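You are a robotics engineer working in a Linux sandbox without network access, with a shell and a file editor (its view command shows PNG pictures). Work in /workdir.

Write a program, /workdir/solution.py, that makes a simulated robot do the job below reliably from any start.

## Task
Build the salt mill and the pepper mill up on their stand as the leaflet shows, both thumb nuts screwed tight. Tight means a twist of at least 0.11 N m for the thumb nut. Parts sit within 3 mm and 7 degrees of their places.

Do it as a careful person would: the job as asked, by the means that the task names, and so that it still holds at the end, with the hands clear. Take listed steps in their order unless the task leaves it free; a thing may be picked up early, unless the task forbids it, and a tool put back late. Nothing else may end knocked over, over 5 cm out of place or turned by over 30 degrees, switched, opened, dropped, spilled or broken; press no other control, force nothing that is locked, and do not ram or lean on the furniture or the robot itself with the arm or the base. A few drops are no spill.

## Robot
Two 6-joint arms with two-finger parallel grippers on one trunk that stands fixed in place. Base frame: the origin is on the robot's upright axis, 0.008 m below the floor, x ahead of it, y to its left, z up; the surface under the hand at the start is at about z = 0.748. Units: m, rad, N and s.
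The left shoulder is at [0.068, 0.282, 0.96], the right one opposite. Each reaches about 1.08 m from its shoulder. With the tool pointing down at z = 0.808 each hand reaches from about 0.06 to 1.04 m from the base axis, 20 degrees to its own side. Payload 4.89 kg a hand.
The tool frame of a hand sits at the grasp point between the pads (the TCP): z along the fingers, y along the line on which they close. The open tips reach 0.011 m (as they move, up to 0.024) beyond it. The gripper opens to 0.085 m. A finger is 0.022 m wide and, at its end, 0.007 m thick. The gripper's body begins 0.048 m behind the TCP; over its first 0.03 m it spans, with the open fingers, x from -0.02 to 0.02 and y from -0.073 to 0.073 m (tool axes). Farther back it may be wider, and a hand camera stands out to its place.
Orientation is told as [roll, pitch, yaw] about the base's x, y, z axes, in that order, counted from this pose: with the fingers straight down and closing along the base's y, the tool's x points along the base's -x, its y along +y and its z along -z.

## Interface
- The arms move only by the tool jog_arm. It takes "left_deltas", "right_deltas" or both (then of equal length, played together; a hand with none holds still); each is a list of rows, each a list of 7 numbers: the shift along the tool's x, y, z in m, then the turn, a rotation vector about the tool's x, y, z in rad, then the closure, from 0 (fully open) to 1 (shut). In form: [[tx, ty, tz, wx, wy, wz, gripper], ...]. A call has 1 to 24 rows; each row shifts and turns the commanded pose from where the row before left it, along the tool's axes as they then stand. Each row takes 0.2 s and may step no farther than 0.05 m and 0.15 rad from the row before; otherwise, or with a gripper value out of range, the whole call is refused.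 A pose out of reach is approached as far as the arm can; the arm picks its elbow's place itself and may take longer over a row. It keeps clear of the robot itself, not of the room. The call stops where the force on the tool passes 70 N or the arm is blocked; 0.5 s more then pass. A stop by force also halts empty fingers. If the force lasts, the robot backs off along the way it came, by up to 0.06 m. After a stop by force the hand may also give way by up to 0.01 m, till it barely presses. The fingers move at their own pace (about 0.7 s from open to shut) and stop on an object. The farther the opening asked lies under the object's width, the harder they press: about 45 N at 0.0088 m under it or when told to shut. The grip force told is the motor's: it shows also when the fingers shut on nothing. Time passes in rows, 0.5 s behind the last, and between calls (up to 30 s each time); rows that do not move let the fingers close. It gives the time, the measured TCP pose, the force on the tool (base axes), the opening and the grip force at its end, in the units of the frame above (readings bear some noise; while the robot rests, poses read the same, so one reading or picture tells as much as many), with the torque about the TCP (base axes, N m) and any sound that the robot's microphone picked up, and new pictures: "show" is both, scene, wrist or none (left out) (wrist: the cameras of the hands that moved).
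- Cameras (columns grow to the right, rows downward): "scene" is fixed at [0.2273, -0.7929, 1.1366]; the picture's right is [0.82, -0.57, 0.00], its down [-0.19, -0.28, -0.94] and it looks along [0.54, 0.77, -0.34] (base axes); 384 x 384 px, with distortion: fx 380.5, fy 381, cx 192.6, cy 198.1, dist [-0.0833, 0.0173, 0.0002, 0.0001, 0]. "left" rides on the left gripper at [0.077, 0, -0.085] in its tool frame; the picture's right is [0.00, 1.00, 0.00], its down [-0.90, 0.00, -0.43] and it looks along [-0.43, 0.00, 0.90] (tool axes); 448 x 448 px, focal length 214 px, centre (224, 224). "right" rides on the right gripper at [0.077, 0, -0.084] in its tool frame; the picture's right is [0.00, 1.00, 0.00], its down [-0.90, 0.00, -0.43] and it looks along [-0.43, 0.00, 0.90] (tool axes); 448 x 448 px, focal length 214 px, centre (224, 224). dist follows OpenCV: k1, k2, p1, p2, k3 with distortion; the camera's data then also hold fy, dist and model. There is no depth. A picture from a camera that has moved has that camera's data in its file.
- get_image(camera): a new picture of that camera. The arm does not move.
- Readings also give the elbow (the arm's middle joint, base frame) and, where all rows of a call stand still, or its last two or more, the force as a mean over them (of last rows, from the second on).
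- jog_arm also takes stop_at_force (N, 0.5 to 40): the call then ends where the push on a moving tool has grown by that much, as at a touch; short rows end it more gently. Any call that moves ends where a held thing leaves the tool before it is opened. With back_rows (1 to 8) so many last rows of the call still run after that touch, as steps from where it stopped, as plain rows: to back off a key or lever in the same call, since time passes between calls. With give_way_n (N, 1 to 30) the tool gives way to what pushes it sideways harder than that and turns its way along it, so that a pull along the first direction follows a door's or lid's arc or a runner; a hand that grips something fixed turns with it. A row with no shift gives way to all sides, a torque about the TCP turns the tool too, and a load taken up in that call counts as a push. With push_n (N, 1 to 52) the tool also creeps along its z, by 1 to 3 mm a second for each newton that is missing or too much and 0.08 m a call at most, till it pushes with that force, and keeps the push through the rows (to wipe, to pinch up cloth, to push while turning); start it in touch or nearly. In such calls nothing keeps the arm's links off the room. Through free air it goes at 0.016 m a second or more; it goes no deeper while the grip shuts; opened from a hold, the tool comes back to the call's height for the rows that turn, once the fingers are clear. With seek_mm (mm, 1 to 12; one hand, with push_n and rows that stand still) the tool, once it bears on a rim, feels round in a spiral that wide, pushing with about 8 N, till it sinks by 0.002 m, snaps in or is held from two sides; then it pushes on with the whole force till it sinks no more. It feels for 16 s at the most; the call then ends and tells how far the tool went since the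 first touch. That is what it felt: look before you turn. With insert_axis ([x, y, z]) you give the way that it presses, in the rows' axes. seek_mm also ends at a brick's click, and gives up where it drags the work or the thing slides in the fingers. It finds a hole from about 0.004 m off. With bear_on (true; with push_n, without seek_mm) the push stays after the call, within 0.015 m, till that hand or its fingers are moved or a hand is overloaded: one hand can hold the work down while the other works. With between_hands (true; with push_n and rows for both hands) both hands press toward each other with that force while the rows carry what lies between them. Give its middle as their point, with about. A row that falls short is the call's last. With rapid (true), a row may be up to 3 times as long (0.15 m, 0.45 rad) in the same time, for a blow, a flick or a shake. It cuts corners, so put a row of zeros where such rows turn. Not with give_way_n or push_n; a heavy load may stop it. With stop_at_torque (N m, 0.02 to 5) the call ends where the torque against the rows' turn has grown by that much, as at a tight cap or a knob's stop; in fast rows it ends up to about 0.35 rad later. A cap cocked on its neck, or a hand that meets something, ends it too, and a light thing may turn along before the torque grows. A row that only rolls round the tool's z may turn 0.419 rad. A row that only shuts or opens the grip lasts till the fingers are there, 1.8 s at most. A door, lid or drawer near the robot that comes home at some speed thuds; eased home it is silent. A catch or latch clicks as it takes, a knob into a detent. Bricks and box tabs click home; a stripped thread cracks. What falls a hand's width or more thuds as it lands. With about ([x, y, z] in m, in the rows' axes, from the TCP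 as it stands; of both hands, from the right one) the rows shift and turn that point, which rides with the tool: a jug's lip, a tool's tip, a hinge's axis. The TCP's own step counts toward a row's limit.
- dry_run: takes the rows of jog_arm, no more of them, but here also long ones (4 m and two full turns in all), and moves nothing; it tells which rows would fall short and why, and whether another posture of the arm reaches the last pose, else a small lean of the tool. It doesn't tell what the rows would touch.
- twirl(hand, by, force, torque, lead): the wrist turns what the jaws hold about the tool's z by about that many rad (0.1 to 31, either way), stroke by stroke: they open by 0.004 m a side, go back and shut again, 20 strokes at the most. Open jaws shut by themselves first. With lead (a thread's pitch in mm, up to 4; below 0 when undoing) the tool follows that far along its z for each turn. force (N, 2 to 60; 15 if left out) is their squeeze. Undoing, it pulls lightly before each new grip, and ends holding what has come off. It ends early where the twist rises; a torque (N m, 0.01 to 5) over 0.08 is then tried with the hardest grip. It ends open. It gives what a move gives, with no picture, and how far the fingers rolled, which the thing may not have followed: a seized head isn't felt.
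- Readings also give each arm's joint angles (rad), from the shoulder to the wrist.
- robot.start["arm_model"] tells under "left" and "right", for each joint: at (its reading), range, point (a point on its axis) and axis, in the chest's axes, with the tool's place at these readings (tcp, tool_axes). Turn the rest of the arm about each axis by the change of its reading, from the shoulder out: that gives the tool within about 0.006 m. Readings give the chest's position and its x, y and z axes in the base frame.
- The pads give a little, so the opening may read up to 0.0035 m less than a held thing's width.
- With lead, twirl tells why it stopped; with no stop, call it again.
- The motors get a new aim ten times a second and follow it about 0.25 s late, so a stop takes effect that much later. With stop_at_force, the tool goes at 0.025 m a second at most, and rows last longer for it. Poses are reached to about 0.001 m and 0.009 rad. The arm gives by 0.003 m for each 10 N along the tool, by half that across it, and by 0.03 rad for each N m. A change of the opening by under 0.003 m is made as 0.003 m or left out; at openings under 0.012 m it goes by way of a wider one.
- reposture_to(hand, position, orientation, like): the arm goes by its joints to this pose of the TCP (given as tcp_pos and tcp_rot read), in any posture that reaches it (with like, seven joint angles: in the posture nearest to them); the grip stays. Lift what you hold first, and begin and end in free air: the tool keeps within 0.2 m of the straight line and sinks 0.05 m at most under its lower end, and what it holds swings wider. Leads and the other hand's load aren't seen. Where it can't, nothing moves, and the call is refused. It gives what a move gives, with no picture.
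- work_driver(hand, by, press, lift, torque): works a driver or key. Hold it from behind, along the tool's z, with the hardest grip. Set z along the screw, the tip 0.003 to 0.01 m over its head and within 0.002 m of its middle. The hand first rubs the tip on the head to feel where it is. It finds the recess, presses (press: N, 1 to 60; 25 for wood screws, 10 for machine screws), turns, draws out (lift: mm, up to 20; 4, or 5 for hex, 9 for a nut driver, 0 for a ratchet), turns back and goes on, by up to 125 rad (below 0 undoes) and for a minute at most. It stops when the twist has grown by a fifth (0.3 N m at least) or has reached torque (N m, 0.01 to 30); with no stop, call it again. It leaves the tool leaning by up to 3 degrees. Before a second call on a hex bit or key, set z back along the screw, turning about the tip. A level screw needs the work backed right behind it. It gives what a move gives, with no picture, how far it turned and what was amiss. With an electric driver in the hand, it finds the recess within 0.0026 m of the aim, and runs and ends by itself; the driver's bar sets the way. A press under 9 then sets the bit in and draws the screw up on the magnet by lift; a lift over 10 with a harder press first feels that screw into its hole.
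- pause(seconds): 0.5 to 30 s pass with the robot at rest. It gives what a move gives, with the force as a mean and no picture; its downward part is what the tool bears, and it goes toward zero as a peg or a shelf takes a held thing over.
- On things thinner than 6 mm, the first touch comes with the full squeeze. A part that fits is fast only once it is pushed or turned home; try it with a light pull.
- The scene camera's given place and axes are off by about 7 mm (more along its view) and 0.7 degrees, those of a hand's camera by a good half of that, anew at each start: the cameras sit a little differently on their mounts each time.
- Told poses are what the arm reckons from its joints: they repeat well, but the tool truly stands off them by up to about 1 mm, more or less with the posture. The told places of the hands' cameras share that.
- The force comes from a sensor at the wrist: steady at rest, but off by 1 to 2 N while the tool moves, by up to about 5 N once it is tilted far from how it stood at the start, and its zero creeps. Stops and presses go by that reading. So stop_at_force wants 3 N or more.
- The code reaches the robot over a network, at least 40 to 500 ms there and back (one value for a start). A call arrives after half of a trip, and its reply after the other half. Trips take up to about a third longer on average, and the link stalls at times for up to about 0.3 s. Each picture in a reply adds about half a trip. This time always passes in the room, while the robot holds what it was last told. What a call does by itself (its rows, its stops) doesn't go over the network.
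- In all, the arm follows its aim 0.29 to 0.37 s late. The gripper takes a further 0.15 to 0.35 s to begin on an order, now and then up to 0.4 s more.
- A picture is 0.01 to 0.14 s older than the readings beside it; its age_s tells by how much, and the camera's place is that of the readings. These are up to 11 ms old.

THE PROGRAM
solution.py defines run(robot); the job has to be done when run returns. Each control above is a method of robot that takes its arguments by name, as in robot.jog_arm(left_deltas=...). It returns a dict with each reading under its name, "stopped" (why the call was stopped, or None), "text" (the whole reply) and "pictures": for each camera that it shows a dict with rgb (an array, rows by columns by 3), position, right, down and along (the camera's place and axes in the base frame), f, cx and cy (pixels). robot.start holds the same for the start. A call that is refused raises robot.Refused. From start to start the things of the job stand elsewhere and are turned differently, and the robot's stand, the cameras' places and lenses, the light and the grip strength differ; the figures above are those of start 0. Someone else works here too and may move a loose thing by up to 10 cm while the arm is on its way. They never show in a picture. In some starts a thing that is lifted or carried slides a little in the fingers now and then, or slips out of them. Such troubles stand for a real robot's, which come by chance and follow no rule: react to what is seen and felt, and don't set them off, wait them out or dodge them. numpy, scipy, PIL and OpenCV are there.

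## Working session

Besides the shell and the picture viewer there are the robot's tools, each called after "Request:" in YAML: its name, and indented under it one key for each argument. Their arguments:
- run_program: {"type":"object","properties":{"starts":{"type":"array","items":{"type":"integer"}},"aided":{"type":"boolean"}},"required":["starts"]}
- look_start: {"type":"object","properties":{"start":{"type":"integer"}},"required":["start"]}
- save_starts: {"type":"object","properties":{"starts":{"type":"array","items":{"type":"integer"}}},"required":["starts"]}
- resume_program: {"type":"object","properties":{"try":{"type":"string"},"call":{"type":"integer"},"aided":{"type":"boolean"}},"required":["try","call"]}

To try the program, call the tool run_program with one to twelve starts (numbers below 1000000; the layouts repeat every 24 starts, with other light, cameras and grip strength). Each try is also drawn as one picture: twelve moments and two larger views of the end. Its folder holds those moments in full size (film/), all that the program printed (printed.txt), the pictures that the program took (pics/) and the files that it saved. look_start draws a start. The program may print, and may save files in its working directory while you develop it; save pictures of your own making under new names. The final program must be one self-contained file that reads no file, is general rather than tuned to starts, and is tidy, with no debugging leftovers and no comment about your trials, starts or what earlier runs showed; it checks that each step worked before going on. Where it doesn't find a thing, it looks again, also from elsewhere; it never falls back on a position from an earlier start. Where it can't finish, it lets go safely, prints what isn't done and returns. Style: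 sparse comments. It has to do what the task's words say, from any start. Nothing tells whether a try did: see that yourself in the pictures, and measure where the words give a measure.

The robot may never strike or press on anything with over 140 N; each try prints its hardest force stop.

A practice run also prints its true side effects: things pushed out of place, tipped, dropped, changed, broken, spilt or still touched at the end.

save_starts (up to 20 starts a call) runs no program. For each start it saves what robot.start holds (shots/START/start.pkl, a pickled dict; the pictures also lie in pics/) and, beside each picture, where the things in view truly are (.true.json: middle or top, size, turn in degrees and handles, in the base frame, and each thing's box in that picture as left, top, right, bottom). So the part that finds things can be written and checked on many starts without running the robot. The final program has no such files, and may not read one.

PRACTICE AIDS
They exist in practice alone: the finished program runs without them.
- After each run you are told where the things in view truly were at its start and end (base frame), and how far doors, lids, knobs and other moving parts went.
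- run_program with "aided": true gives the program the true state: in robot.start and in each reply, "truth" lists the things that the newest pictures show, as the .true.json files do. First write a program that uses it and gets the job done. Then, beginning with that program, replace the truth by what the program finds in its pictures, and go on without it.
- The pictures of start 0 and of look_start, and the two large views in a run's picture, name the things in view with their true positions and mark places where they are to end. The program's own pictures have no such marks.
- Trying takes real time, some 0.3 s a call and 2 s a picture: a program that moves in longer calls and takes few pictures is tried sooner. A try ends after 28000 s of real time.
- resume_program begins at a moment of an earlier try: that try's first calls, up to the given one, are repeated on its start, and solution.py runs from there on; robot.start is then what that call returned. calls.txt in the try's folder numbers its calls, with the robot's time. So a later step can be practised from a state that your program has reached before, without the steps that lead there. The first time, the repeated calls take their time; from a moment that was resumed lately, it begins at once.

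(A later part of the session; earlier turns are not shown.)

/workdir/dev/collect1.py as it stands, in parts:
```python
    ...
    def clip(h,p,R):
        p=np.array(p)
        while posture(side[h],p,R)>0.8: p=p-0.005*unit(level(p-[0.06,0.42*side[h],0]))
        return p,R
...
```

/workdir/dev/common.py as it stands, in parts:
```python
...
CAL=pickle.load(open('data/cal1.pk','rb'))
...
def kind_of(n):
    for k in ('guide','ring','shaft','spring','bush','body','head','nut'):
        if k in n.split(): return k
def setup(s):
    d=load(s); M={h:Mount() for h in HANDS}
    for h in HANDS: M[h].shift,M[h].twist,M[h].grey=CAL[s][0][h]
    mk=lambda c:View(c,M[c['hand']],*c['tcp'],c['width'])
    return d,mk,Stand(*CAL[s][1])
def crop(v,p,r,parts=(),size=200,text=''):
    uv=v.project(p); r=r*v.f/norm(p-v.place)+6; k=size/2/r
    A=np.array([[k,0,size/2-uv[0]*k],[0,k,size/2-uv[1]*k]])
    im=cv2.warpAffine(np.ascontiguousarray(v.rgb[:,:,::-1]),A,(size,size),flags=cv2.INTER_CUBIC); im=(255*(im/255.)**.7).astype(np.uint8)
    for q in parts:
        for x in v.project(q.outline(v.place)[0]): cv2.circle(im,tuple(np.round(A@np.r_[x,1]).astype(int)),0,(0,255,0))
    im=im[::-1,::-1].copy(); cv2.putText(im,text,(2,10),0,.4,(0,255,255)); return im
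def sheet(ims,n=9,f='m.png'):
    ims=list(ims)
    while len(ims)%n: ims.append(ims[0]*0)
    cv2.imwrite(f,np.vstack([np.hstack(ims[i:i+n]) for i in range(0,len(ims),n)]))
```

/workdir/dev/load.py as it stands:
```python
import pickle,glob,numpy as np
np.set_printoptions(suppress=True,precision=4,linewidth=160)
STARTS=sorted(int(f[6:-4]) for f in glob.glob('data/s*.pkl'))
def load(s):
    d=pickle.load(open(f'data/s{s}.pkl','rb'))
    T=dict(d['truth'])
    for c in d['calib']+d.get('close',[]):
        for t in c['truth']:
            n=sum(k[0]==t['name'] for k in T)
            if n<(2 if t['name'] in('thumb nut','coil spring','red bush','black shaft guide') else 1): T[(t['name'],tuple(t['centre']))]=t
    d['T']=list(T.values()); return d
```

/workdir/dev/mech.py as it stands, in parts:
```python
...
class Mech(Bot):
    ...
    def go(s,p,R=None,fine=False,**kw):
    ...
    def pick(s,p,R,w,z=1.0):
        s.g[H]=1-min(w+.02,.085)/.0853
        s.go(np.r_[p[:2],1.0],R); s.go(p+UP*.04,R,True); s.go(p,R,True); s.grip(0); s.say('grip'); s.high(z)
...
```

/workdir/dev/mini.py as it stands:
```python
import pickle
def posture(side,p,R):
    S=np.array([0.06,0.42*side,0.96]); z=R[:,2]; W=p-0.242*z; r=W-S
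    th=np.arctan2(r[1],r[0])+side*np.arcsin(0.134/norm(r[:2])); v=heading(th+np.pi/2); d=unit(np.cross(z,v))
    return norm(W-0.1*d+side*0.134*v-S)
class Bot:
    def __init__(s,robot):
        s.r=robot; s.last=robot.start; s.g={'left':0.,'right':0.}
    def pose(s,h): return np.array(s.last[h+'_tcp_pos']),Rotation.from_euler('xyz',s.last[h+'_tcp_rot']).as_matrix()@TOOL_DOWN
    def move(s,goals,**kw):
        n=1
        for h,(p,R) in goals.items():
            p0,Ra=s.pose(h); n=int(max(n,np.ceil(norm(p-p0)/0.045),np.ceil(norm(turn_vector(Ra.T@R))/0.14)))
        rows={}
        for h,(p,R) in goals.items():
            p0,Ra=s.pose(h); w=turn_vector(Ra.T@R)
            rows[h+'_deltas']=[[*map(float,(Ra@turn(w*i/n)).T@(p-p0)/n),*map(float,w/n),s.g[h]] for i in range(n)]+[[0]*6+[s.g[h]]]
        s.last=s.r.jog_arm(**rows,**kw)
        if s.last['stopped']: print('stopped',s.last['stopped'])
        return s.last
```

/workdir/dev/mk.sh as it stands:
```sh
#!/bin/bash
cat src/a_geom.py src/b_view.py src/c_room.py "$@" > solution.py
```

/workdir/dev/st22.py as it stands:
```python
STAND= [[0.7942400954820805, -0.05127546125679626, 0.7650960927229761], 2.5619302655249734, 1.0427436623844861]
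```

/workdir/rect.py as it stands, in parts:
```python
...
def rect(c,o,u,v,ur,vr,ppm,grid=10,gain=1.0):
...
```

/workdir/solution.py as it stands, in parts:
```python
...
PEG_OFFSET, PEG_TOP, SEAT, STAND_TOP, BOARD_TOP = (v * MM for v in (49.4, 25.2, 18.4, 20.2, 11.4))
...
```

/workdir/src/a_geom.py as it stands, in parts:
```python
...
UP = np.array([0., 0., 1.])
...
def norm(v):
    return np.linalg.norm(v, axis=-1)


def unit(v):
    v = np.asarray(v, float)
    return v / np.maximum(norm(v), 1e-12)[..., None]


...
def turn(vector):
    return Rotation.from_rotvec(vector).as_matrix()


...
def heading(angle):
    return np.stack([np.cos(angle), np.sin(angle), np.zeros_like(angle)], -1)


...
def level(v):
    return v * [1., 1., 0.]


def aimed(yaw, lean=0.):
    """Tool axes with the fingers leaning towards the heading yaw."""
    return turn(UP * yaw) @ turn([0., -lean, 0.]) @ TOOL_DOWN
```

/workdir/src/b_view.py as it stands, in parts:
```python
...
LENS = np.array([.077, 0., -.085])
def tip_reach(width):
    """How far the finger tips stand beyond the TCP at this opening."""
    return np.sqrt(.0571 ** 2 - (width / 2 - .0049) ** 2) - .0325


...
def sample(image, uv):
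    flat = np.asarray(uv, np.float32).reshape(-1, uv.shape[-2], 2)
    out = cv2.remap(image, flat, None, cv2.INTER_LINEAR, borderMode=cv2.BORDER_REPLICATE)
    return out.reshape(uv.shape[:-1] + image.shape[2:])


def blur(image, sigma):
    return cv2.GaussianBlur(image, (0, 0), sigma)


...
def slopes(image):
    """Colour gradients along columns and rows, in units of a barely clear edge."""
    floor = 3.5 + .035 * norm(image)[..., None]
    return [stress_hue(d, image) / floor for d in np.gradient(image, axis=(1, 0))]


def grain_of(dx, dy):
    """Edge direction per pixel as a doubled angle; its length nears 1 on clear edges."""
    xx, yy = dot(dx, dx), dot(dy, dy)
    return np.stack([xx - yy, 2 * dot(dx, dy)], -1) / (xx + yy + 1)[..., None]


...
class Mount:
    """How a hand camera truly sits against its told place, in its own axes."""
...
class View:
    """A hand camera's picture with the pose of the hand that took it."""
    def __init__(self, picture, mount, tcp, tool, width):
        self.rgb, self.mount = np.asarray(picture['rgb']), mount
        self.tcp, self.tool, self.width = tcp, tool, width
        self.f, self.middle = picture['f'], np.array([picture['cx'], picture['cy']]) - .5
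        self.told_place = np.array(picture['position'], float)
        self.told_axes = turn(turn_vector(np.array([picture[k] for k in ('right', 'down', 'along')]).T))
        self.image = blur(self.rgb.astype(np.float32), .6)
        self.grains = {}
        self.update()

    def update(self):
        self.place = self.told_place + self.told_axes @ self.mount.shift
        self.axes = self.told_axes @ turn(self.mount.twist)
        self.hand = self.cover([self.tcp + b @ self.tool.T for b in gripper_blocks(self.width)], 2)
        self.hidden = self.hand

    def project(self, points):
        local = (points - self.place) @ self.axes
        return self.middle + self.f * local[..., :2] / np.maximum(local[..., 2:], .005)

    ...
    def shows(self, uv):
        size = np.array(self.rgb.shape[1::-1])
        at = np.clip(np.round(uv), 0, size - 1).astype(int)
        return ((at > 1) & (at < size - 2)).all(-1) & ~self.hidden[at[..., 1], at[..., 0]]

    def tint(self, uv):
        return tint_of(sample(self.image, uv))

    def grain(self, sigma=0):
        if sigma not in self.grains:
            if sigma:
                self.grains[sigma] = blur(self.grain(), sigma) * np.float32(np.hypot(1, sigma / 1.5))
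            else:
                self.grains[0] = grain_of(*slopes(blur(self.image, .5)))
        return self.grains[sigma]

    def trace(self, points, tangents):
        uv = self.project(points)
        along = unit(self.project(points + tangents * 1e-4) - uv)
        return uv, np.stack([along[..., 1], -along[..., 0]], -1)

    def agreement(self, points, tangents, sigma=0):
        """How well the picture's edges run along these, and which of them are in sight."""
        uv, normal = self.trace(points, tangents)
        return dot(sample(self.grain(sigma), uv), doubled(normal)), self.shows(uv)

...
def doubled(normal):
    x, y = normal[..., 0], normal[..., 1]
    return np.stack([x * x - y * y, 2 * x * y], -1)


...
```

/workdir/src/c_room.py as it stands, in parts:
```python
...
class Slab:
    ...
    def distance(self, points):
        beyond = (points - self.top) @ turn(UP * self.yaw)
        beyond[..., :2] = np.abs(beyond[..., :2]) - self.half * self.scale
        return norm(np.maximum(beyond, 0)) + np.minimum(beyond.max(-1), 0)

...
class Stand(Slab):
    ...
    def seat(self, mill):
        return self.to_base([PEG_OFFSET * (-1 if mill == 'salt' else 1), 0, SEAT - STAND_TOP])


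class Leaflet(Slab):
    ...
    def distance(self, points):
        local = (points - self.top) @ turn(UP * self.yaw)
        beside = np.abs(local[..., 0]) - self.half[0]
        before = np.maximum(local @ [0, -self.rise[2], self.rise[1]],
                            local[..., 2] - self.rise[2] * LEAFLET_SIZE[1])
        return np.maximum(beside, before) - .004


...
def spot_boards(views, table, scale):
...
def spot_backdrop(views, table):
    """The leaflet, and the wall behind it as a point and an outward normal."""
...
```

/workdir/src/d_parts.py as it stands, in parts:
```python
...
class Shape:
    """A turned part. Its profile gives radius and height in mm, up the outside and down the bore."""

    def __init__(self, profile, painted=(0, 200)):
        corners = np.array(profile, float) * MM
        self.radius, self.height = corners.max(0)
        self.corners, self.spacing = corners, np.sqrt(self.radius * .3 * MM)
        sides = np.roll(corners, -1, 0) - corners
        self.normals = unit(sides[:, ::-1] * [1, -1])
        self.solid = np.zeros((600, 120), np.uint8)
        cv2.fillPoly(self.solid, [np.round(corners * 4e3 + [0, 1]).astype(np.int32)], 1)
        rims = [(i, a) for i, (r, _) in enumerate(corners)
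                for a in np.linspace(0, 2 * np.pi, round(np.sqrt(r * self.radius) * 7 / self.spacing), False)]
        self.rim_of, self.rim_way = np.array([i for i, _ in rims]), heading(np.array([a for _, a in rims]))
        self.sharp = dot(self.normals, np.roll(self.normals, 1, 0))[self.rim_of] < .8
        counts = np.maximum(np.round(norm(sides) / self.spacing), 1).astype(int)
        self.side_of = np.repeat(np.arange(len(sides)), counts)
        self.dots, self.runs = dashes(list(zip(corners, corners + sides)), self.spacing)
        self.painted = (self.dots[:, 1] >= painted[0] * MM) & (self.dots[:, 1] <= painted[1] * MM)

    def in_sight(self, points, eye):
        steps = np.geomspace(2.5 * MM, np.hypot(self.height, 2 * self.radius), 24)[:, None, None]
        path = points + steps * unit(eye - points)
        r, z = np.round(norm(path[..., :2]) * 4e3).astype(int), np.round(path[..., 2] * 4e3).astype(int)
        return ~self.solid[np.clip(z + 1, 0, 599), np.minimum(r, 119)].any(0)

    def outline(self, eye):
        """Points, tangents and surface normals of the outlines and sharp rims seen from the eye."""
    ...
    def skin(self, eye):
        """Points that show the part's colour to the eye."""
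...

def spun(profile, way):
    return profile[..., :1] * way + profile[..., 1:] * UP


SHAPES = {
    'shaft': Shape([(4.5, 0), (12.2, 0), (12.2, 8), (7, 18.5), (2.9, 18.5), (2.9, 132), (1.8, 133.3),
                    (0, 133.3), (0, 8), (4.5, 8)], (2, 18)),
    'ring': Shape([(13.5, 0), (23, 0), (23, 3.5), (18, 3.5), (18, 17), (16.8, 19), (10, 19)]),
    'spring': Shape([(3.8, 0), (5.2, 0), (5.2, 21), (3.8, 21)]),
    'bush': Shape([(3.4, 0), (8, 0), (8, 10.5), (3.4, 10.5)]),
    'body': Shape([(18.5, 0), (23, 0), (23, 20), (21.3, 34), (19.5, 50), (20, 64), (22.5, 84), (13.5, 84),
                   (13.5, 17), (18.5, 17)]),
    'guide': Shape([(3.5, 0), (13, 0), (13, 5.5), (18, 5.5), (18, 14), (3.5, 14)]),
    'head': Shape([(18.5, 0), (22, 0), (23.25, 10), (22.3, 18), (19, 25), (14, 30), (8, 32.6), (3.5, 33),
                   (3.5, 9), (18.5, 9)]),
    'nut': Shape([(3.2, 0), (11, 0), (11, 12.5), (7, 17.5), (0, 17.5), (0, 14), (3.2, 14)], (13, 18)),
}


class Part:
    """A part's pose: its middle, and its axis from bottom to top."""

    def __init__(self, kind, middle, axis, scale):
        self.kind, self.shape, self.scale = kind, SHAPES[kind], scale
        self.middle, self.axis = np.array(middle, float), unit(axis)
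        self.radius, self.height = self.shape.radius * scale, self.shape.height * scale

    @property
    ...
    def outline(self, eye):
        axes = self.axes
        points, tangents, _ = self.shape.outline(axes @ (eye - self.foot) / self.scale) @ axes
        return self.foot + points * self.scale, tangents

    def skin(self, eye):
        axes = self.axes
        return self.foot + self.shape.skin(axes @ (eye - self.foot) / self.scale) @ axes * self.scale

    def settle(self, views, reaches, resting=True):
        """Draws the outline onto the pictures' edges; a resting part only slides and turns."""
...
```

View /workdir/m.png

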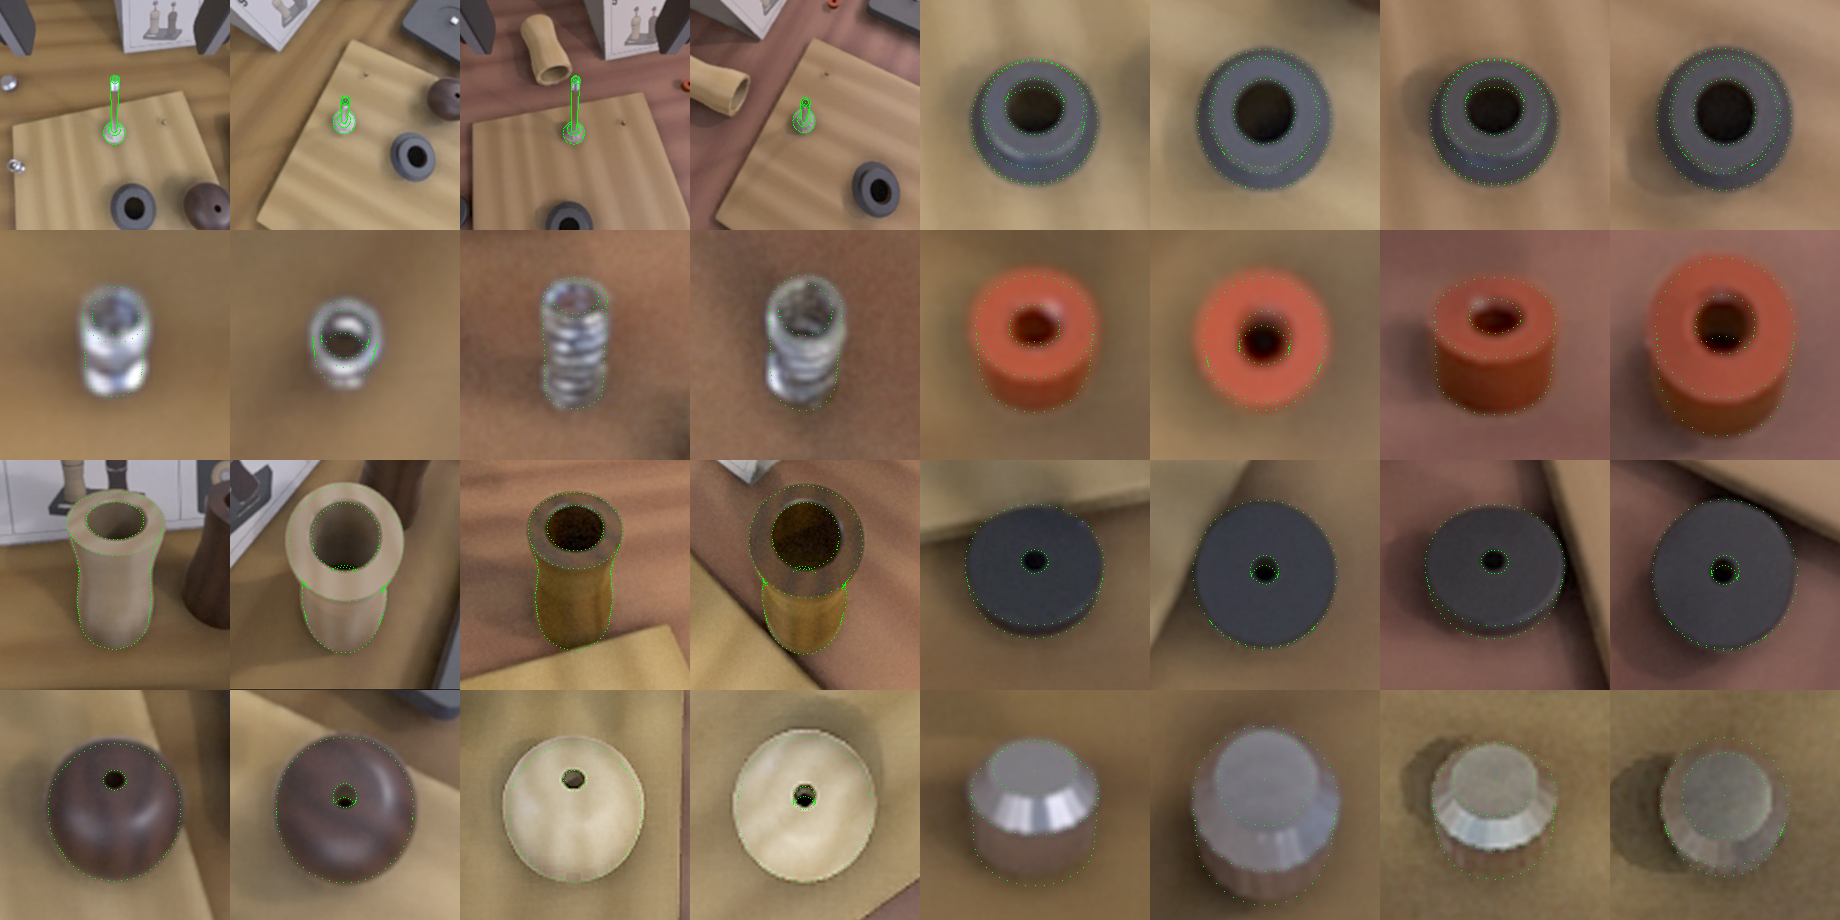

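```bash
cd /workdir && export OMP_NUM_THREADS=1 && python3 - <<'E'
s=open('src/d_parts.py').read()
a=s.index("SHAPES = {"); b=s.index("class Part")
s=s[:a]+'''SHAPES = {
    'shaft': Shape([(4.5, 0), (12.2, 0), (12.2, 8), (6.7, 18.6), (2.8, 18.6), (2.8, 133), (0, 133), (0, 8), (4.5, 8)],
                   (0, 94), (2, 18)),
    'ring': Shape([(13.5, 0), (23.2, 0), (23.2, 3.6), (17.9, 3.6), (17.9, 19), (10, 19)], (0, 25, 108, 180)),
    'spring': Shape([(3.8, 0), (5.4, 0), (5.4, 21), (3.8, 21)], (0, 90)),
    'bush': Shape([(3.3, 0), (8.3, 0), (8.3, 10.5), (3.3, 10.5)], (0, 90)),
    'body': Shape([(18.5, 0), (23.3, 0), (23.3, 20), (21.5, 34), (19.6, 50), (20.4, 64), (23.1, 84), (14, 84),
                   (14, 17), (18.5, 17)], (0, 90, 180)),
    'guide': Shape([(3.3, 0), (13, 0), (13, 5.5), (17.8, 5.5), (17.8, 14), (3.3, 14)], (0, 20, 42, 90, 180)),
    'head': Shape([(18.5, 0), (22.4, 0), (23.7, 10), (23.5, 18.4), (20, 25.6), (14, 30), (8, 32.6), (3.3, 33),
                   (3.3, 9), (18.5, 9)], (0, 20, 180)),
    'nut': Shape([(3.2, 0), (10.8, 0), (10.8, 12.6), (7.5, 17.5), (0, 17.5), (0, 14), (3.2, 14)],
                 (0, 90, 130, 180)),
}


'''+s[b:]
s=s.replace("def __init__(self, profile, painted=(0, 200)):","def __init__(self, profile, tilts, painted=(0, 200)):")
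s=s.replace('''
    def in_sight(self''','''        span = np.hypot(self.radius, self.height / 2)
        self.poses = np.array([heading(a) * np.sin(t) + UP * np.cos(t) for t in np.radians(tilts) for a in
                               np.linspace(0, 2 * np.pi, max(1, round(np.sin(t) * (6 + 600 * span))), False)])
        self.sketches = None

    def rest_height(self, axis):
        """How high the middle lies over the ground."""
        up = axis[..., 2:]
        return (self.corners[:, 0] * np.sqrt(abs(1 - up ** 2)) - (self.corners[:, 1] - self.height / 2) * up).max(-1)

    def sketch(self, way):
        """A few outline points and tangents about the middle, for every pose, as seen from this way."""
        if self.sketches is None:
            middle, self.sketches = UP * self.height / 2, []
            for angle in np.linspace(.01, np.pi - .01, 46):
                points, tangents, _ = self.outline(middle + .3 * np.array([np.sin(angle), 0, np.cos(angle)]))
                few = spread_out((points - middle) @ turn([0, angle, 0])[:, :2], 32)
                self.sketches.append([points[few] - middle, tangents[few]])
            self.sketches = np.array(self.sketches)
        aside = unit(np.cross(self.poses, way))
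        axes = np.stack([np.cross(aside, self.poses), aside, self.poses], 1)
        index = np.round(np.arccos(np.clip(self.poses @ way, -1, 1)) / np.pi * 45).astype(int)
        return self.sketches[index].swapaxes(0, 1) @ axes

    def in_sight(self''',1)
s=s.replace('''def spun(''','''def spread_out(points, count):
    chosen, gap = [], norm(points - points.mean(0)) + 1
    for _ in range(count):
        chosen.append(gap.argmax())
        gap = np.minimum(gap, norm(points - points[chosen[-1]]))
    return chosen


def spun(''',1)
s+='''    def rate(self, views):
        """Notes how well the pictures' edges follow the outline, and the part's colour against grey."""
        fit, seen = np.hstack([view.agreement(*self.outline(view.place)) for view in views])
        self.fit = (fit * seen).sum() / max(seen.sum(), .5 * len(seen))
        tints = []
        for view in views:
            uv = view.project(self.skin(view.place))
            if view.shows(uv).any():
                tints.append(np.median(view.tint(uv)[view.shows(uv)], 0) - view.mount.grey)
        self.tint = np.median(tints, 0) if tints else np.zeros(3)
        return self


def best_views(views, point, count):
    return sorted((v for v in views if v.shows(v.project(point))), key=lambda v: norm(v.place - point))[:count]


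def guesses(kind, views, grounds, scale, step):
    """For each of a part's poses, the likeliest of these points on the ground and its score."""
    shape, anchor = SHAPES[kind], grounds.mean(0)
    middles = anchor + UP * shape.rest_height(shape.poses)[:, None] * scale
    total = 0
    for view in views:
        points, tangents = shape.sketch(unit(view.place - middles.mean(0)))
        points = middles[:, None] + points * scale
        wanted = np.float32(doubled(view.trace(points, tangents)[1])).reshape(len(points), -1, 1)
        x, y, z = (np.float32((points - view.place) @ a)[:, None] + np.float32((grounds - anchor) @ a)[:, None]
                   for a in view.axes.T)
        u, v = ((float(view.f) * w / z + float(m)).reshape(len(points), -1) for w, m in zip((x, y), view.middle))
        sigma = min(round(.5 * step * view.f / norm(view.place - anchor)), 3)
        seen = cv2.remap(view.grain(sigma), u, v, cv2.INTER_NEAREST)
        total = total + (seen.reshape(len(points), len(grounds), -1) @ wanted)[..., 0] / points.shape[1]
    return total.max(1) / len(views), middles + grounds[total.argmax(1)] - anchor

'''
open('src/d_parts.py','w').write(s)
s=open('src/b_view.py').read()
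s=s.replace("self.grains[0] = grain_of(*slopes(blur(self.image, .5)))","self.grains[0] = grain_of(*slopes(blur(self.image, .5))) * ~self.hidden[..., None]")
s=s.replace("        self.grains = {}\n","").replace("        self.hidden = self.hand\n","        self.hidden, self.grains = self.hand, {}\n")
open('src/b_view.py','w').write(s)
E
cat > dev/t_search.py <<'E'
exec(open('dev/common.py').read())
OUT=[]
for s in STARTS[int(sys.argv[1])::2]:
    d,mk,st=setup(s); V=[mk(c) for c in d['survey']]; sc=st.scale
    table=st.top[2]-STAND_TOP*sc; B=spot_boards(V,table,sc); L,W=spot_backdrop(V,table); t0=time.time()
    def ground(xy):
        P=np.c_[xy,np.full(len(xy),table)]
        for b in B+[st]: P[b.distance(P)<0,2]=b.top[2]
        return P
    tiles=ground(np.mgrid[.36:1.2:.04,-.7:.75:.04].reshape(2,-1).T)
    tiles=tiles[(L.distance(tiles)>-.02)&((tiles-W[0])@W[1]>0)]
    G={k:[] for k in SHAPES}; n=0
    for t in tiles:
        vs=best_views(V,t,4)
        if len(vs)<1: continue
        g=ground(t[:2]+np.mgrid[-.03:.03:21j,-.03:.03:21j].reshape(2,-1).T)+UP*.01
        busy=np.mean([(norm(sample(v.grain(),v.project(g)))>.5).mean() for v in vs])
        if busy<.02: continue
        n+=1
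        for k in SHAPES:
            step=.004 if SHAPES[k].radius>.015 else .04/15
            o=np.arange(-.02+step/2,.02,step); g=ground(t[:2]+np.array(np.meshgrid(o,o)).reshape(2,-1).T)
            sco,mid=guesses(k,vs,g,sc,step); sco[0]+=.05; i=sco.argmax(); G[k].append((sco[i],mid[i],SHAPES[k].poses[i],busy))
    t1=time.time()
    for k in SHAPES:
        keep=[]
        for g in sorted(G[k],key=lambda g:-g[0]):
            if all(norm(g[1]-h[1])>.03 for h in keep) and len(keep)<25: keep.append(g)
        for r,g in enumerate(keep):
            p=Part(k,g[1],g[2],sc); vs=best_views(V,p.middle,5)
            if not vs: continue
            p.settle(vs,(3,2)).rate(vs)
            t=min(d['T'],key=lambda t:norm(t['centre']-p.middle))
            OUT.append((s,k,r,g[0],p.fit,p.tint,p.middle,p.axis,t['name'],norm(t['centre']-p.middle),t['tilt'],len(vs),g[3]))
        for t in d['T']:
            if kind_of(t['name'])==k and min(norm(t['centre']-g[1]) for g in keep)>.012: print('MISS',s,t)
    print(s,n,round(t1-t0,1),round(time.time()-t1,1),flush=True)
pickle.dump(OUT,open(f'data/search{sys.argv[1]}.pk','wb'))
E
python3 dev/t_search.py 0 & python3 dev/t_search.py 1; wait
cat > dev/a_search.py <<'E'
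exec(open('dev/common.py').read())
O=sum([pickle.load(open(f'data/search{i}.pk','rb')) for i in (0,1)],[])
for n in sorted({o[8] for o in O if kind_of(o[8])}):
    T=[o for o in O if o[8]==n and kind_of(n)==o[1] and o[9]<.012]; t=np.array([o[5] for o in T])
    print(n,len(T),'rank',max(o[2] for o in T),'coarse',np.percentile([o[3] for o in T],[0,50]),'fit',np.percentile([o[4] for o in T],[0,20,50]),'tint',t.min(0),t.mean(0),t.max(0),'busy',round(min(o[12] for o in T),3))
E
python3 dev/a_search.py
```

```text
0 235 7.8 3.0
1 251 8.2 3.0
9 217 6.8 3.1
3 254 7.8 3.1
10 266 8.2 3.1
11 276 8.9 3.1
15 222 7.7 3.2
12 251 8.4 3.1
16 243 7.7 3.0
19 274 8.6 2.9
22 251 7.9 3.2
21 355 11.3 3.1
black shaft guide 24 rank 2 coarse [0.61 0.8 ] fit [0.48 0.72 0.8 ] tint [-0.7  -0.09 -0.01] [-0.25  0.02  0.02] [0.35 0.15 0.06] busy 0.2
coil spring 24 rank 10 coarse [0.35 0.49] fit [0.28 0.4  0.45] tint [ 0.04 -0.02  0.03] [0.42 0.13 0.08] [0.76 0.21 0.13] busy 0.077
dark mill body 12 rank 1 coarse [0.44 0.67] fit [0.5  0.68 0.72] tint [-0.65  0.22  0.19] [-0.25  0.79  0.36] [0.18 1.3  0.47] busy 0.154
dark mill head 12 rank 3 coarse [0.52 0.7 ] fit [0.47 0.66 0.73] tint [-0.46  0.39  0.23] [-0.28  0.45  0.28] [0.01 0.6  0.34] busy 0.174
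grey burr ring 12 rank 1 coarse [0.68 0.8 ] fit [0.69 0.71 0.75] tint [-0.36 -0.02  0.01] [-0.1   0.05  0.04] [0.17 0.1  0.06] busy 0.278
grey burr shaft 12 rank 2 coarse [0.53 0.6 ] fit [0.39 0.43 0.51] tint [-0.46  0.16  0.08] [-0.19  0.25  0.12] [0.03 0.38 0.16] busy 0.166
pale mill body 12 rank 2 coarse [0.42 0.6 ] fit [0.62 0.64 0.72] tint [0.34 0.4  0.15] [0.52 0.54 0.19] [0.82 0.64 0.24] busy 0.181
pale mill head 12 rank 4 coarse [0.42 0.73] fit [0.42 0.64 0.75] tint [0.79 0.31 0.11] [0.98 0.43 0.15] [1.33 0.62 0.22] busy 0.218
red bush 24 rank 4 coarse [0.46 0.75] fit [0.39 0.72 0.75] tint [-0.31  0.7   0.71] [0.09 1.04 0.85] [0.66 1.51 1.02] busy 0.108
thumb nut 20 rank 7 coarse [0.46 0.58] fit [0.37 0.49 0.59] tint [0.25 0.04 0.02] [0.55 0.12 0.06] [0.97 0.21 0.09] busy 0.126
white burr ring 12 rank 1 coarse [0.78 0.86] fit [0.78 0.79 0.81] tint [ 0.88  0.07 -0.03] [1.17 0.1  0.04] [1.39 0.16 0.09] busy 0.227
white burr shaft 12 rank 8 coarse [0.43 0.57] fit [0.4  0.43 0.48] tint [0.34 0.12 0.05] [0.64 0.15 0.07] [1.01 0.2  0.08] busy 0.158
```

```bash
cd /workdir && export OMP_NUM_THREADS=1 && cat > dev/a_search2.py <<'E'
exec(open('dev/common.py').read())
O=sum([pickle.load(open(f'data/search{i}.pk','rb')) for i in (0,1)],[])
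C={'shaft':[(.65,.15,.07),(-.2,.22,.1)],'ring':[(1.15,.1,.04),(-.1,.05,.04)],'spring':[(.42,.13,.08)],'bush':[(.1,1.05,.85)],'body':[(.6,.52,.19),(-.25,.72,.33)],'guide':[(-.25,.02,.02)],'head':[(1,.45,.15),(-.28,.47,.28)],'nut':[(.55,.12,.06)]}
TYP=dict(shaft=.5,ring=.78,spring=.45,bush=.75,body=.72,guide=.8,head=.74,nut=.59)
def odd(k,t):
    c=np.array(C[k]); sp=np.array([.3,.05,.03])+c*[0,.3,.2]; return norm((t-c)/sp).min()
for s in STARTS:
    L=[(o[4]/TYP[o[1]]-.15*max(odd(o[1],o[5])-1.5,0)-.08*(o[7][2]<.99),o) for o in O if o[0]==s]; L.sort(key=lambda x:-x[0]-.3*(x[1][1] not in('spring','nut','bush')))
    got=[];rej=[]
    for r,o in L:
        p=Part(o[1],o[6],o[7],1.05)
        if any(norm(level(p.middle-q.middle))<.7*(p.radius+q.radius) for q,_,_ in got): continue
        if sum(q.kind==p.kind for q,_,_ in got)<2: got.append((p,r,o))
        elif r>.55: rej.append((o[1],round(float(r),2),o[8][:12],round(float(o[9]),2),o[11]))
    print(s,'low',[(o[1],round(float(r),2)) for p,r,o in got if r<.8],'wrong',[(o[1],round(float(r),2),o[8],round(float(o[9]),3)) for p,r,o in got if kind_of(o[8])!=p.kind or o[9]>.006],'tilt',[(o[1],o[10],round(np.degrees(np.arccos(o[7][2])))) for p,r,o in got if o[9]<.012 and abs(o[10]-np.degrees(np.arccos(o[7][2])))>15],'\n      rej',rej)
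E
python3 dev/a_search2.py
```

```text
0 low [('guide', 0.77), ('head', 0.48)] wrong [('nut', 1.16, 'black shaft guide', 0.097)] tilt [('guide', 0, 20)] 
      rej [('shaft', 0.65, 'dark mill bo', 0.12, 5), ('spring', 0.69, 'slate mill s', 0.08, 5)]
1 low [('spring', 0.65)] wrong [('nut', 1.12, 'black shaft guide', 0.076), ('spring', 0.65, 'slate mill stand', 0.078)] tilt [] 
      rej [('shaft', 0.74, 'black shaft ', 0.05, 5), ('shaft', 0.66, 'red bush', 0.08, 5), ('shaft', 0.61, 'thumb nut', 0.1, 5), ('nut', 0.61, 'slate mill s', 0.08, 5), ('spring', 0.6, 'grey burr sh', 0.12, 5), ('spring', 0.59, 'slate mill s', 0.06, 5)]
3 low [('head', 0.65), ('guide', 0.52), ('spring', 0.76), ('nut', 0.57)] wrong [('nut', 1.03, 'dark mill head', 0.105), ('guide', 0.52, 'black shaft guide', 0.006), ('spring', 0.76, 'slate mill stand', 0.058)] tilt [('guide', 31, 0)] 
      rej [('shaft', 0.73, 'coil spring', 0.07, 5), ('shaft', 0.56, 'red bush', 0.08, 5), ('spring', 0.67, 'coil spring', 0.0, 3), ('spring', 0.61, 'slate mill s', 0.07, 5), ('spring', 0.6, 'slate mill s', 0.08, 5), ('spring', 0.56, 'coil spring', 0.11, 5)]
9 low [('guide', 0.59), ('head', 0.55)] wrong [] tilt [] 
      rej [('shaft', 0.62, 'grey burr sh', 0.15, 5), ('spring', 0.64, 'slate mill s', 0.06, 5), ('nut', 0.64, 'mill leaflet', 0.16, 5), ('nut', 0.61, 'mill leaflet', 0.18, 5), ('spring', 0.57, 'white burr s', 0.12, 5)]
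10 low [('head', 0.61), ('nut', 0.57)] wrong [('nut', 1.02, 'black shaft guide', 0.092)] tilt [('nut', 131, 90)] 
      rej [('shaft', 0.69, 'coil spring', 0.05, 5), ('spring', 0.66, 'red bush', 0.06, 5), ('spring', 0.63, 'slate mill s', 0.06, 5)]
11 low [('body', 0.8), ('guide', 0.49), ('nut', 0.59)] wrong [] tilt [('nut', 0, 90)] 
      rej [('shaft', 0.64, 'black shaft ', 0.38, 1), ('shaft', 0.56, 'coil spring', 0.14, 5), ('shaft', 0.55, 'coil spring', 0.09, 5), ('spring', 0.61, 'thumb nut', 0.01, 5)]
12 low [('guide', 0.66)] wrong [] tilt [] 
      rej [('shaft', 0.63, 'red bush', 0.3, 2), ('shaft', 0.62, 'coil spring', 0.07, 5), ('spring', 0.65, 'slate mill s', 0.06, 5), ('spring', 0.56, 'slate mill s', 0.08, 5)]
15 low [] wrong [] tilt [('nut', 180, 0)] 
      rej [('shaft', 0.83, 'grey burr sh', 0.15, 5), ('shaft', 0.72, 'dark mill bo', 0.29, 5), ('shaft', 0.65, 'slate mill s', 0.06, 5), ('shaft', 0.63, 'black shaft ', 0.13, 5), ('shaft', 0.55, 'black shaft ', 0.31, 5), ('spring', 0.73, 'thumb nut', 0.05, 5), ('spring', 0.7, 'slate mill s', 0.07, 5)]
16 low [('body', 0.78), ('body', 0.61)] wrong [] tilt [] 
      rej [('shaft', 0.61, 'thumb nut', 0.11, 5), ('spring', 0.71, 'red bush', 0.05, 5), ('spring', 0.62, 'grey burr sh', 0.16, 5)]
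19 low [('shaft', 0.78), ('nut', 0.55), ('bush', 0.52)] wrong [] tilt [('nut', 0, 130), ('bush', 90, 0)] 
      rej [('shaft', 0.7, 'coil spring', 0.08, 5), ('shaft', 0.65, 'white burr s', 0.16, 5), ('spring', 0.75, 'dark mill he', 0.08, 5), ('spring', 0.58, 'thumb nut', 0.0, 5), ('spring', 0.58, 'slate mill s', 0.06, 5), ('spring', 0.58, 'slate mill s', 0.08, 5)]
21 low [('bush', 0.66)] wrong [] tilt [('bush', 90, 0)] 
      rej [('shaft', 0.62, 'thumb nut', 0.06, 5), ('spring', 0.78, 'slate mill s', 0.06, 5), ('spring', 0.63, 'slate mill s', 0.08, 5)]
22 low [] wrong [] tilt [] 
      rej [('shaft', 0.83, 'thumb nut', 0.09, 5), ('shaft', 0.69, 'coil spring', 0.06, 5), ('spring', 0.76, 'slate mill s', 0.05, 5), ('spring', 0.56, 'slate mill s', 0.08, 5)]
```

```bash
cd /workdir && export OMP_NUM_THREADS=1 && python3 - <<'E'
s=open('src/d_parts.py').read()
s=s.replace('''class Part:''','''# Tints against the stand's slate; where there are two, the salt mill's comes first.
TINTS = {'shaft': [(.65, .15, .07), (-.2, .22, .1)], 'ring': [(1.15, .1, .04), (-.1, .05, .04)],
         'spring': [(.42, .15, .08)], 'bush': [(.1, 1.05, .85)], 'body': [(.6, .52, .19), (-.25, .72, .33)],
         'guide': [(-.25, .02, .02)], 'head': [(1, .45, .15), (-.28, .47, .28)], 'nut': [(.55, .14, .07)]}
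USUAL_FIT = dict(shaft=.55, ring=.78, spring=.48, bush=.75, body=.72, guide=.8, head=.76, nut=.6)


class Part:''',1)
s=s.replace('''        self.tint = np.median(tints, 0) if tints else np.zeros(3)
''','''        self.tint = np.median(tints, 0) if tints else np.zeros(3)
        usual = np.array(TINTS[self.kind])
        oddness = norm((self.tint - usual) / ([.3, .05, .03] + usual * [0, .3, .2])).min()
        self.rating = self.fit / USUAL_FIT[self.kind] - .12 * max(oddness - 2, 0) - .05 * (self.axis[2] < .9999)
''')
s+='''
def examine(kind, views, spot, room, span=.02):
    """The pose of a part of this kind near the spot that best explains the pictures."""
    shape = SHAPES[kind]
    step = min(.003, shape.radius / 4)
    scores, middles = guesses(kind, views, room.patch(spot, span, step), room.scale, step)
    found, tilts = [], np.round(shape.poses[:, 2], 3)
    for tilt in np.unique(tilts):
        order = [i for i in np.argsort(-scores) if tilts[i] == tilt]
        opposite = [i for i in order if level(shape.poses[i]) @ shape.poses[order[0]] < -.01]
        for i in order[:1] + opposite[:1]:
            if scores[i] > .6 * scores.max() or i == 0:
                found.append(Part(kind, middles[i], shape.poses[i], room.scale).settle(views, (4, 3, 2)).rate(views))
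    found.sort(key=lambda part: -part.rating)
    for part in found[:2]:
        leaning = Part(kind, part.middle, part.axis, room.scale).settle(views, (5, 4, 3, 3, 2, 2), False).rate(views)
        leaning.rating -= .05
        found.append(leaning)
    return max(found, key=lambda part: part.rating), found

'''
open('src/d_parts.py','w').write(s)
E
cat >> dev/common.py <<'E'
class TRoom:
    def __init__(s,V,st):
        s.stand=st; s.scale=st.scale; s.table=st.top[2]-STAND_TOP*st.scale; s.boards=spot_boards(V,s.table,s.scale)
    def ground(s,xy):
        P=np.c_[xy,np.full(len(xy),s.table)]
        for b in s.boards+[s.stand]: P[b.distance(P)<0,2]=b.top[2]
        return P
    def patch(s,spot,span,step):
        o=np.arange(-span+step/2,span,step); return s.ground(spot[:2]+np.array(np.meshgrid(o,o)).reshape(2,-1).T)
E
cat > dev/t_close.py <<'E'
exec(open('dev/common.py').read())
ims=[];R={k:[] for k in SHAPES}; rng=np.random.default_rng(0)
tl=lambda p:round(np.degrees(np.arccos(p.axis[2])))
for s in STARTS:
    d,mk,st=setup(s); V=[mk(c) for c in d['survey']]; room=TRoom(V,st); t0=time.time()
    for a,b in zip(d['close'][::2],d['close'][1::2]):
        t=a['part']; k=kind_of(t['name'])
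        if not k: continue
        c=np.array(t['centre']); vs=[mk(a),mk(b)]+best_views(V,c,int(sys.argv[1]))
        p,F=examine(k,vs,c+rng.normal(0,.004,3),room); e=(p.middle-c)*1e3
        alt=max([q for q in F if q.axis@p.axis<.99 and not(k in('spring','bush') and q.axis@p.axis<-.99)]+[Part(k,c+.05,UP,1).rate(vs)],key=lambda q:q.rating)
        R[k].append(np.r_[p.rating,p.rating-alt.rating,p.tint])
        if t['tilt'] or tl(p) or norm(e)>2.5 or p.rating<.75:
            print(s,k,t['tilt'],tl(p),e,round(p.rating,2),'alt',tl(alt),round(alt.rating,2))
            ims.append(crop(vs[0],c,max(p.radius,p.height/2)*1.5,[p],200,f"{s} {k} {t['tilt']} {tl(p)}"))
print(time.time()-t0)
for k in R: print(k,np.min(R[k],0),np.median(R[k],0),np.max(R[k],0))
sheet(ims)
E
python3 dev/t_close.py 0
```

```text
0 shaft 0 0 [-0.08 -0.56  0.02] 0.72 alt 0 -0.75
0 head 25 22 [-0.57 -1.92  2.51] 0.72 alt 19 0.69
1 head 18 18 [-0.41 -0.11  1.66] 0.99 alt 16 0.76
1 spring 90 90 [-0.35 -0.3   0.65] 0.62 alt 90 0.32
3 nut 88 0 [ 1.65  0.82 -1.49] 0.82 alt 90 0.72
3 head 0 0 [-17.23  15.16  -0.23] -0.03 alt 180 -0.05
3 body 91 92 [-1.36 -0.15  1.46] 0.97 alt 90 0.76
3 head 16 16 [-0.79 -0.17  2.26] 0.93 alt 20 0.76
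3 guide 31 33 [-0.78  0.11 -0.13] 0.82 alt 42 0.72
9 head 20 21 [ 0.61  0.7  -0.02] 0.86 alt 20 0.59
9 guide 36 21 [ 0.29  0.5  -2.2 ] 0.58 alt 20 0.54
10 head 16 21 [-0.4   1.37  0.26] 0.61 alt 20 0.6
10 body 91 90 [-0.95  0.17  0.41] 1.06 alt 90 0.7
10 nut 131 124 [-0.17 -0.09 -1.68] 0.61 alt 0 0.54
11 guide 42 42 [-0.88 -0.17 -0.74] 0.69 alt 20 0.41
11 spring 0 4 [-0.77 -0.34 -2.38] 1.17 alt 0 -0.33
11 body 91 91 [-0.66  0.09  0.46] 0.84 alt 91 0.59
11 body 91 90 [-1.26 -0.7   0.42] 0.94 alt 90 0.66
11 head 0 0 [-1.51 -0.99  2.27] 0.95 alt 13 0.69
12 guide 45 42 [-1.01 -0.13 -0.03] 0.86 alt 21 0.55
15 nut 180 0 [ 0.89  0.68 -0.74] 0.99 alt 178 0.94
15 body 91 90 [-0.06  0.35 -0.23] 0.77 alt 90 0.56
16 body 91 90 [-0.24  0.36  0.98] 1.03 alt 90 0.77
16 spring 90 90 [-0.29  0.85  0.49] 0.7 alt 0 0.24
16 body 91 91 [-0.53  0.24  0.1 ] 0.61 alt 90 0.51
19 guide 12 0 [-1.44 -0.06 -2.95] 0.91 alt 22 0.89
19 head 0 0 [-1.21 -0.94  3.5 ] 1.0 alt 11 0.76
19 bush 90 90 [-0.56 -0.94  0.5 ] 0.83 alt 0 0.52
19 spring 90 97 [-0.52 -1.43  0.67] 0.92 alt 68 0.77
21 bush 90 90 [-0.3  -0.69  0.23] 0.9 alt 0 0.52
21 body 91 92 [-0.32  0.25  1.64] 0.95 alt 90 0.75
21 head 0 0 [-1.49 -0.62  2.53] 1.02 alt 17 0.76
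1.8771748542785645
shaft [ 0.72  1.07 -0.4   0.09  0.06] [0.95 1.48 0.27 0.16 0.08] [1.1  2.03 1.11 0.23 0.14]
ring [ 0.93  0.22 -0.32  0.01  0.01] [1.04 0.37 0.46 0.06 0.03] [1.1  1.97 1.52 0.14 0.07]
spring [ 0.62  0.16 -0.02 -0.04 -0.01] [1.19 1.58 0.43 0.11 0.08] [1.41 2.36 0.7  0.25 0.14]
bush [ 0.83  0.31 -0.35  0.81  0.78] [1.08 1.16 0.02 1.17 0.96] [1.17 1.63 0.66 1.75 1.14]
body [ 0.61  0.1  -0.7   0.36  0.15] [0.97 0.55 0.28 0.55 0.26] [1.17 1.01 0.79 1.01 0.42]
guide [ 0.58  0.01 -0.77 -0.06 -0.01] [ 1.    0.26 -0.37  0.02  0.01] [1.11 0.51 0.05 0.16 0.07]
head [-0.03  0.01 -0.51  0.31  0.1 ] [0.98 0.27 0.52 0.46 0.22] [1.1  0.45 1.23 0.72 0.4 ]
nut [0.61 0.05 0.1  0.05 0.03] [1.05 0.39 0.41 0.11 0.05] [1.22 0.49 0.68 0.17 0.08]
```

View /workdir/m.png

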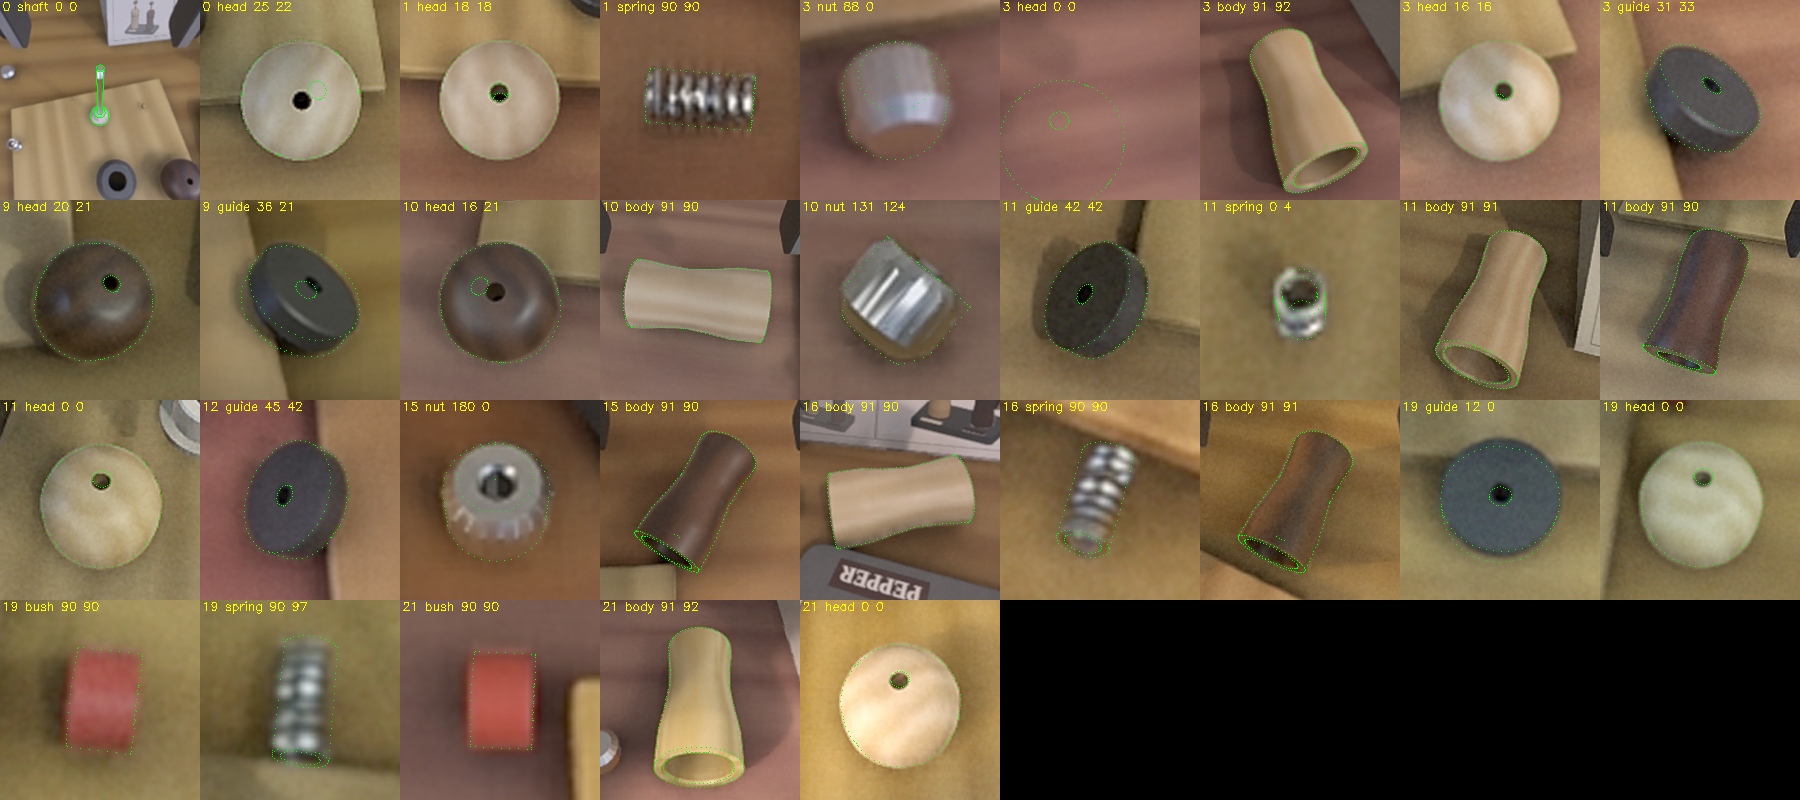

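```bash
cd /workdir && cat > dev/m3.py <<'E'
def run(robot):
    b=Mech(robot); s=1.047; out=[]
    b.last=robot.pause(seconds=.5)
    st=Stand(STAND[0],STAND[1],STAND[2]); seat=st.seat('pepper')-UP*.0009
    R=aimed(np.radians(75)); off=UP*(.003+tip_reach(.023))
    b.pick(np.r_[.816,-.213,.7435]+off,R,.023)
    b.go([.65,-.12,1.05],aimed(np.pi/2))
    def look(t,yaw,lean,d):
        R=aimed(yaw,lean); p=t-R@(LENS+d*np.array([-.1,0,1]))
        r=b.move({'left':(p,R)},show='wrist'); out.append(dict(r['pictures']['left'],tcp=b.pose('left'),width=r['left_width'],other=b.pose('right')))
    b.move({'left':(np.array([.6,.15,1.1]),aimed(-np.pi/2,.8))})
    n=np.array([.65,-.12,1.05])-off+UP*.009
    look(n,-np.pi/2,1.47,.15); look(n,-np.pi/2,2.1,.13)
    b.move({'left':(np.array([.6,.15,1.1]),aimed(-np.pi/2,1.2)),'right':(np.array([.5,-.35,1.05]),aimed(0))})
    look(seat+UP*.11,-1.,1.4,.11)
    pickle.dump(out,open('o.pkl','wb'))
E
dev/mk.sh dev/mini.py dev/mech.py dev/st22.py dev/m3.py
```

```text
(no output)
```

Request:
resume_program:
  try: "011_start22"
  call: 102
  aided: true

```text
start 22: the program ran to its end; ended at 205 s after 12 calls; force stops 0; side effects: mill pepper nut is still touched; picture: runs/013_start22/film.png
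truly, at the start (base frame, m): slate mill stand middle [0.794, -0.051, 0.757], turned 147.0 degrees; white burr shaft middle [0.889, 0.144, 0.825], turned -105.0 degrees; white burr ring middle [0.71, -0.277, 0.765], turned -31.0 degrees; coil spring middle [0.756, 0.204, 0.766], turned 143.0 degrees; red bush middle [0.863, 0.345, 0.749], turned 71.0 degrees; pale mill body middle [0.984, 0.28, 0.787], turned 118.0 degrees; black shaft guide middle [0.739, 0.274, 0.763], turned -72.0 degrees; pale mill head middle [0.664, -0.45, 0.761], turned 105.0 degrees; grey burr shaft middle [0.768, -0.32, 0.825], turned -105.0 degrees; grey burr ring middle [0.824, 0.179, 0.765], turned 77.0 degrees; coil spring middle [0.713, -0.168, 0.754], turned -76.0 degrees; red bush middle [0.544, -0.016, 0.749], turned -112.0 degrees; dark mill body middle [0.814, -0.445, 0.787], turned 144.0 degrees; black shaft guide middle [0.557, -0.355, 0.763], turned 43.0 degrees; dark mill head middle [0.677, 0.295, 0.761], turned 172.0 degrees; thumb nut middle [0.905, 0.299, 0.753], turned -15.0 degrees
truly, at the end (base frame, m): slate mill stand middle [0.794, -0.051, 0.757], turned 147.0 degrees; white burr shaft middle [0.889, 0.144, 0.825], turned -105.0 degrees; pale mill body middle [0.984, 0.28, 0.787], turned 118.0 degrees; black shaft guide middle [0.739, 0.274, 0.763], turned -72.0 degrees; pale mill head middle [0.751, -0.023, 0.872], turned 107.0 degrees; grey burr shaft middle [0.751, -0.023, 0.832], turned -123.0 degrees; grey burr ring middle [0.824, 0.179, 0.765], turned 77.0 degrees; dark mill body middle [0.752, -0.024, 0.81], turned 144.0 degrees; dark mill head middle [0.677, 0.295, 0.761], turned 172.0 degrees; thumb nut middle [0.501, -0.35, 1.032], turned -29.0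 degrees; right mill board middle [0.688, -0.309, 0.754], turned -105.0 degrees; left mill board middle [0.815, 0.174, 0.754], turned -105.0 degrees
   fine [-0.01 -0.41  0.28] [-0.01 -4.    3.  ]
   fine [-0.04  0.22  0.38] [5.   1.99 4.01]
grip t 188.9 [ 816.3 -213.1  771.2] F [-0.25, -0.54, -1.0] T [0.05, -0.06, 0.01] w 0.0228 None
```

```bash
cd /workdir && cat > dev/v3.py <<'E'
exec(open('dev/common.py').read())
sys.path.insert(0,'.'); from rect import rect
O=pickle.load(open(sorted(glob.glob('runs/*_start22/o.pkl'))[-1],'rb')); M=Mount(); M.shift,M.twist,_=CAL[22][0]['left']; s=1.047
ims=[]
for i,c in enumerate(O):
    v=View(c,M,*c['tcp'],c['width']); cc=dict(c,position=v.place,right=v.axes[:,0],down=v.axes[:,1],along=v.axes[:,2])
    o=c['other'][0]-UP*(.003+tip_reach(.023)) if i<2 else np.array([.7514,-.023,.854])
    u=unit(np.cross(o-v.place,UP)); w=UP if i!=1 else unit(np.cross(u,o-v.place))
    ims.append(rect(cc,o,u*s,w*s,(-30,30),(-15,45),10,5,1.5))
sheet([i[:600,:600] for i in ims],3)
E
python3 dev/v3.py
```

```text
(no output)
```

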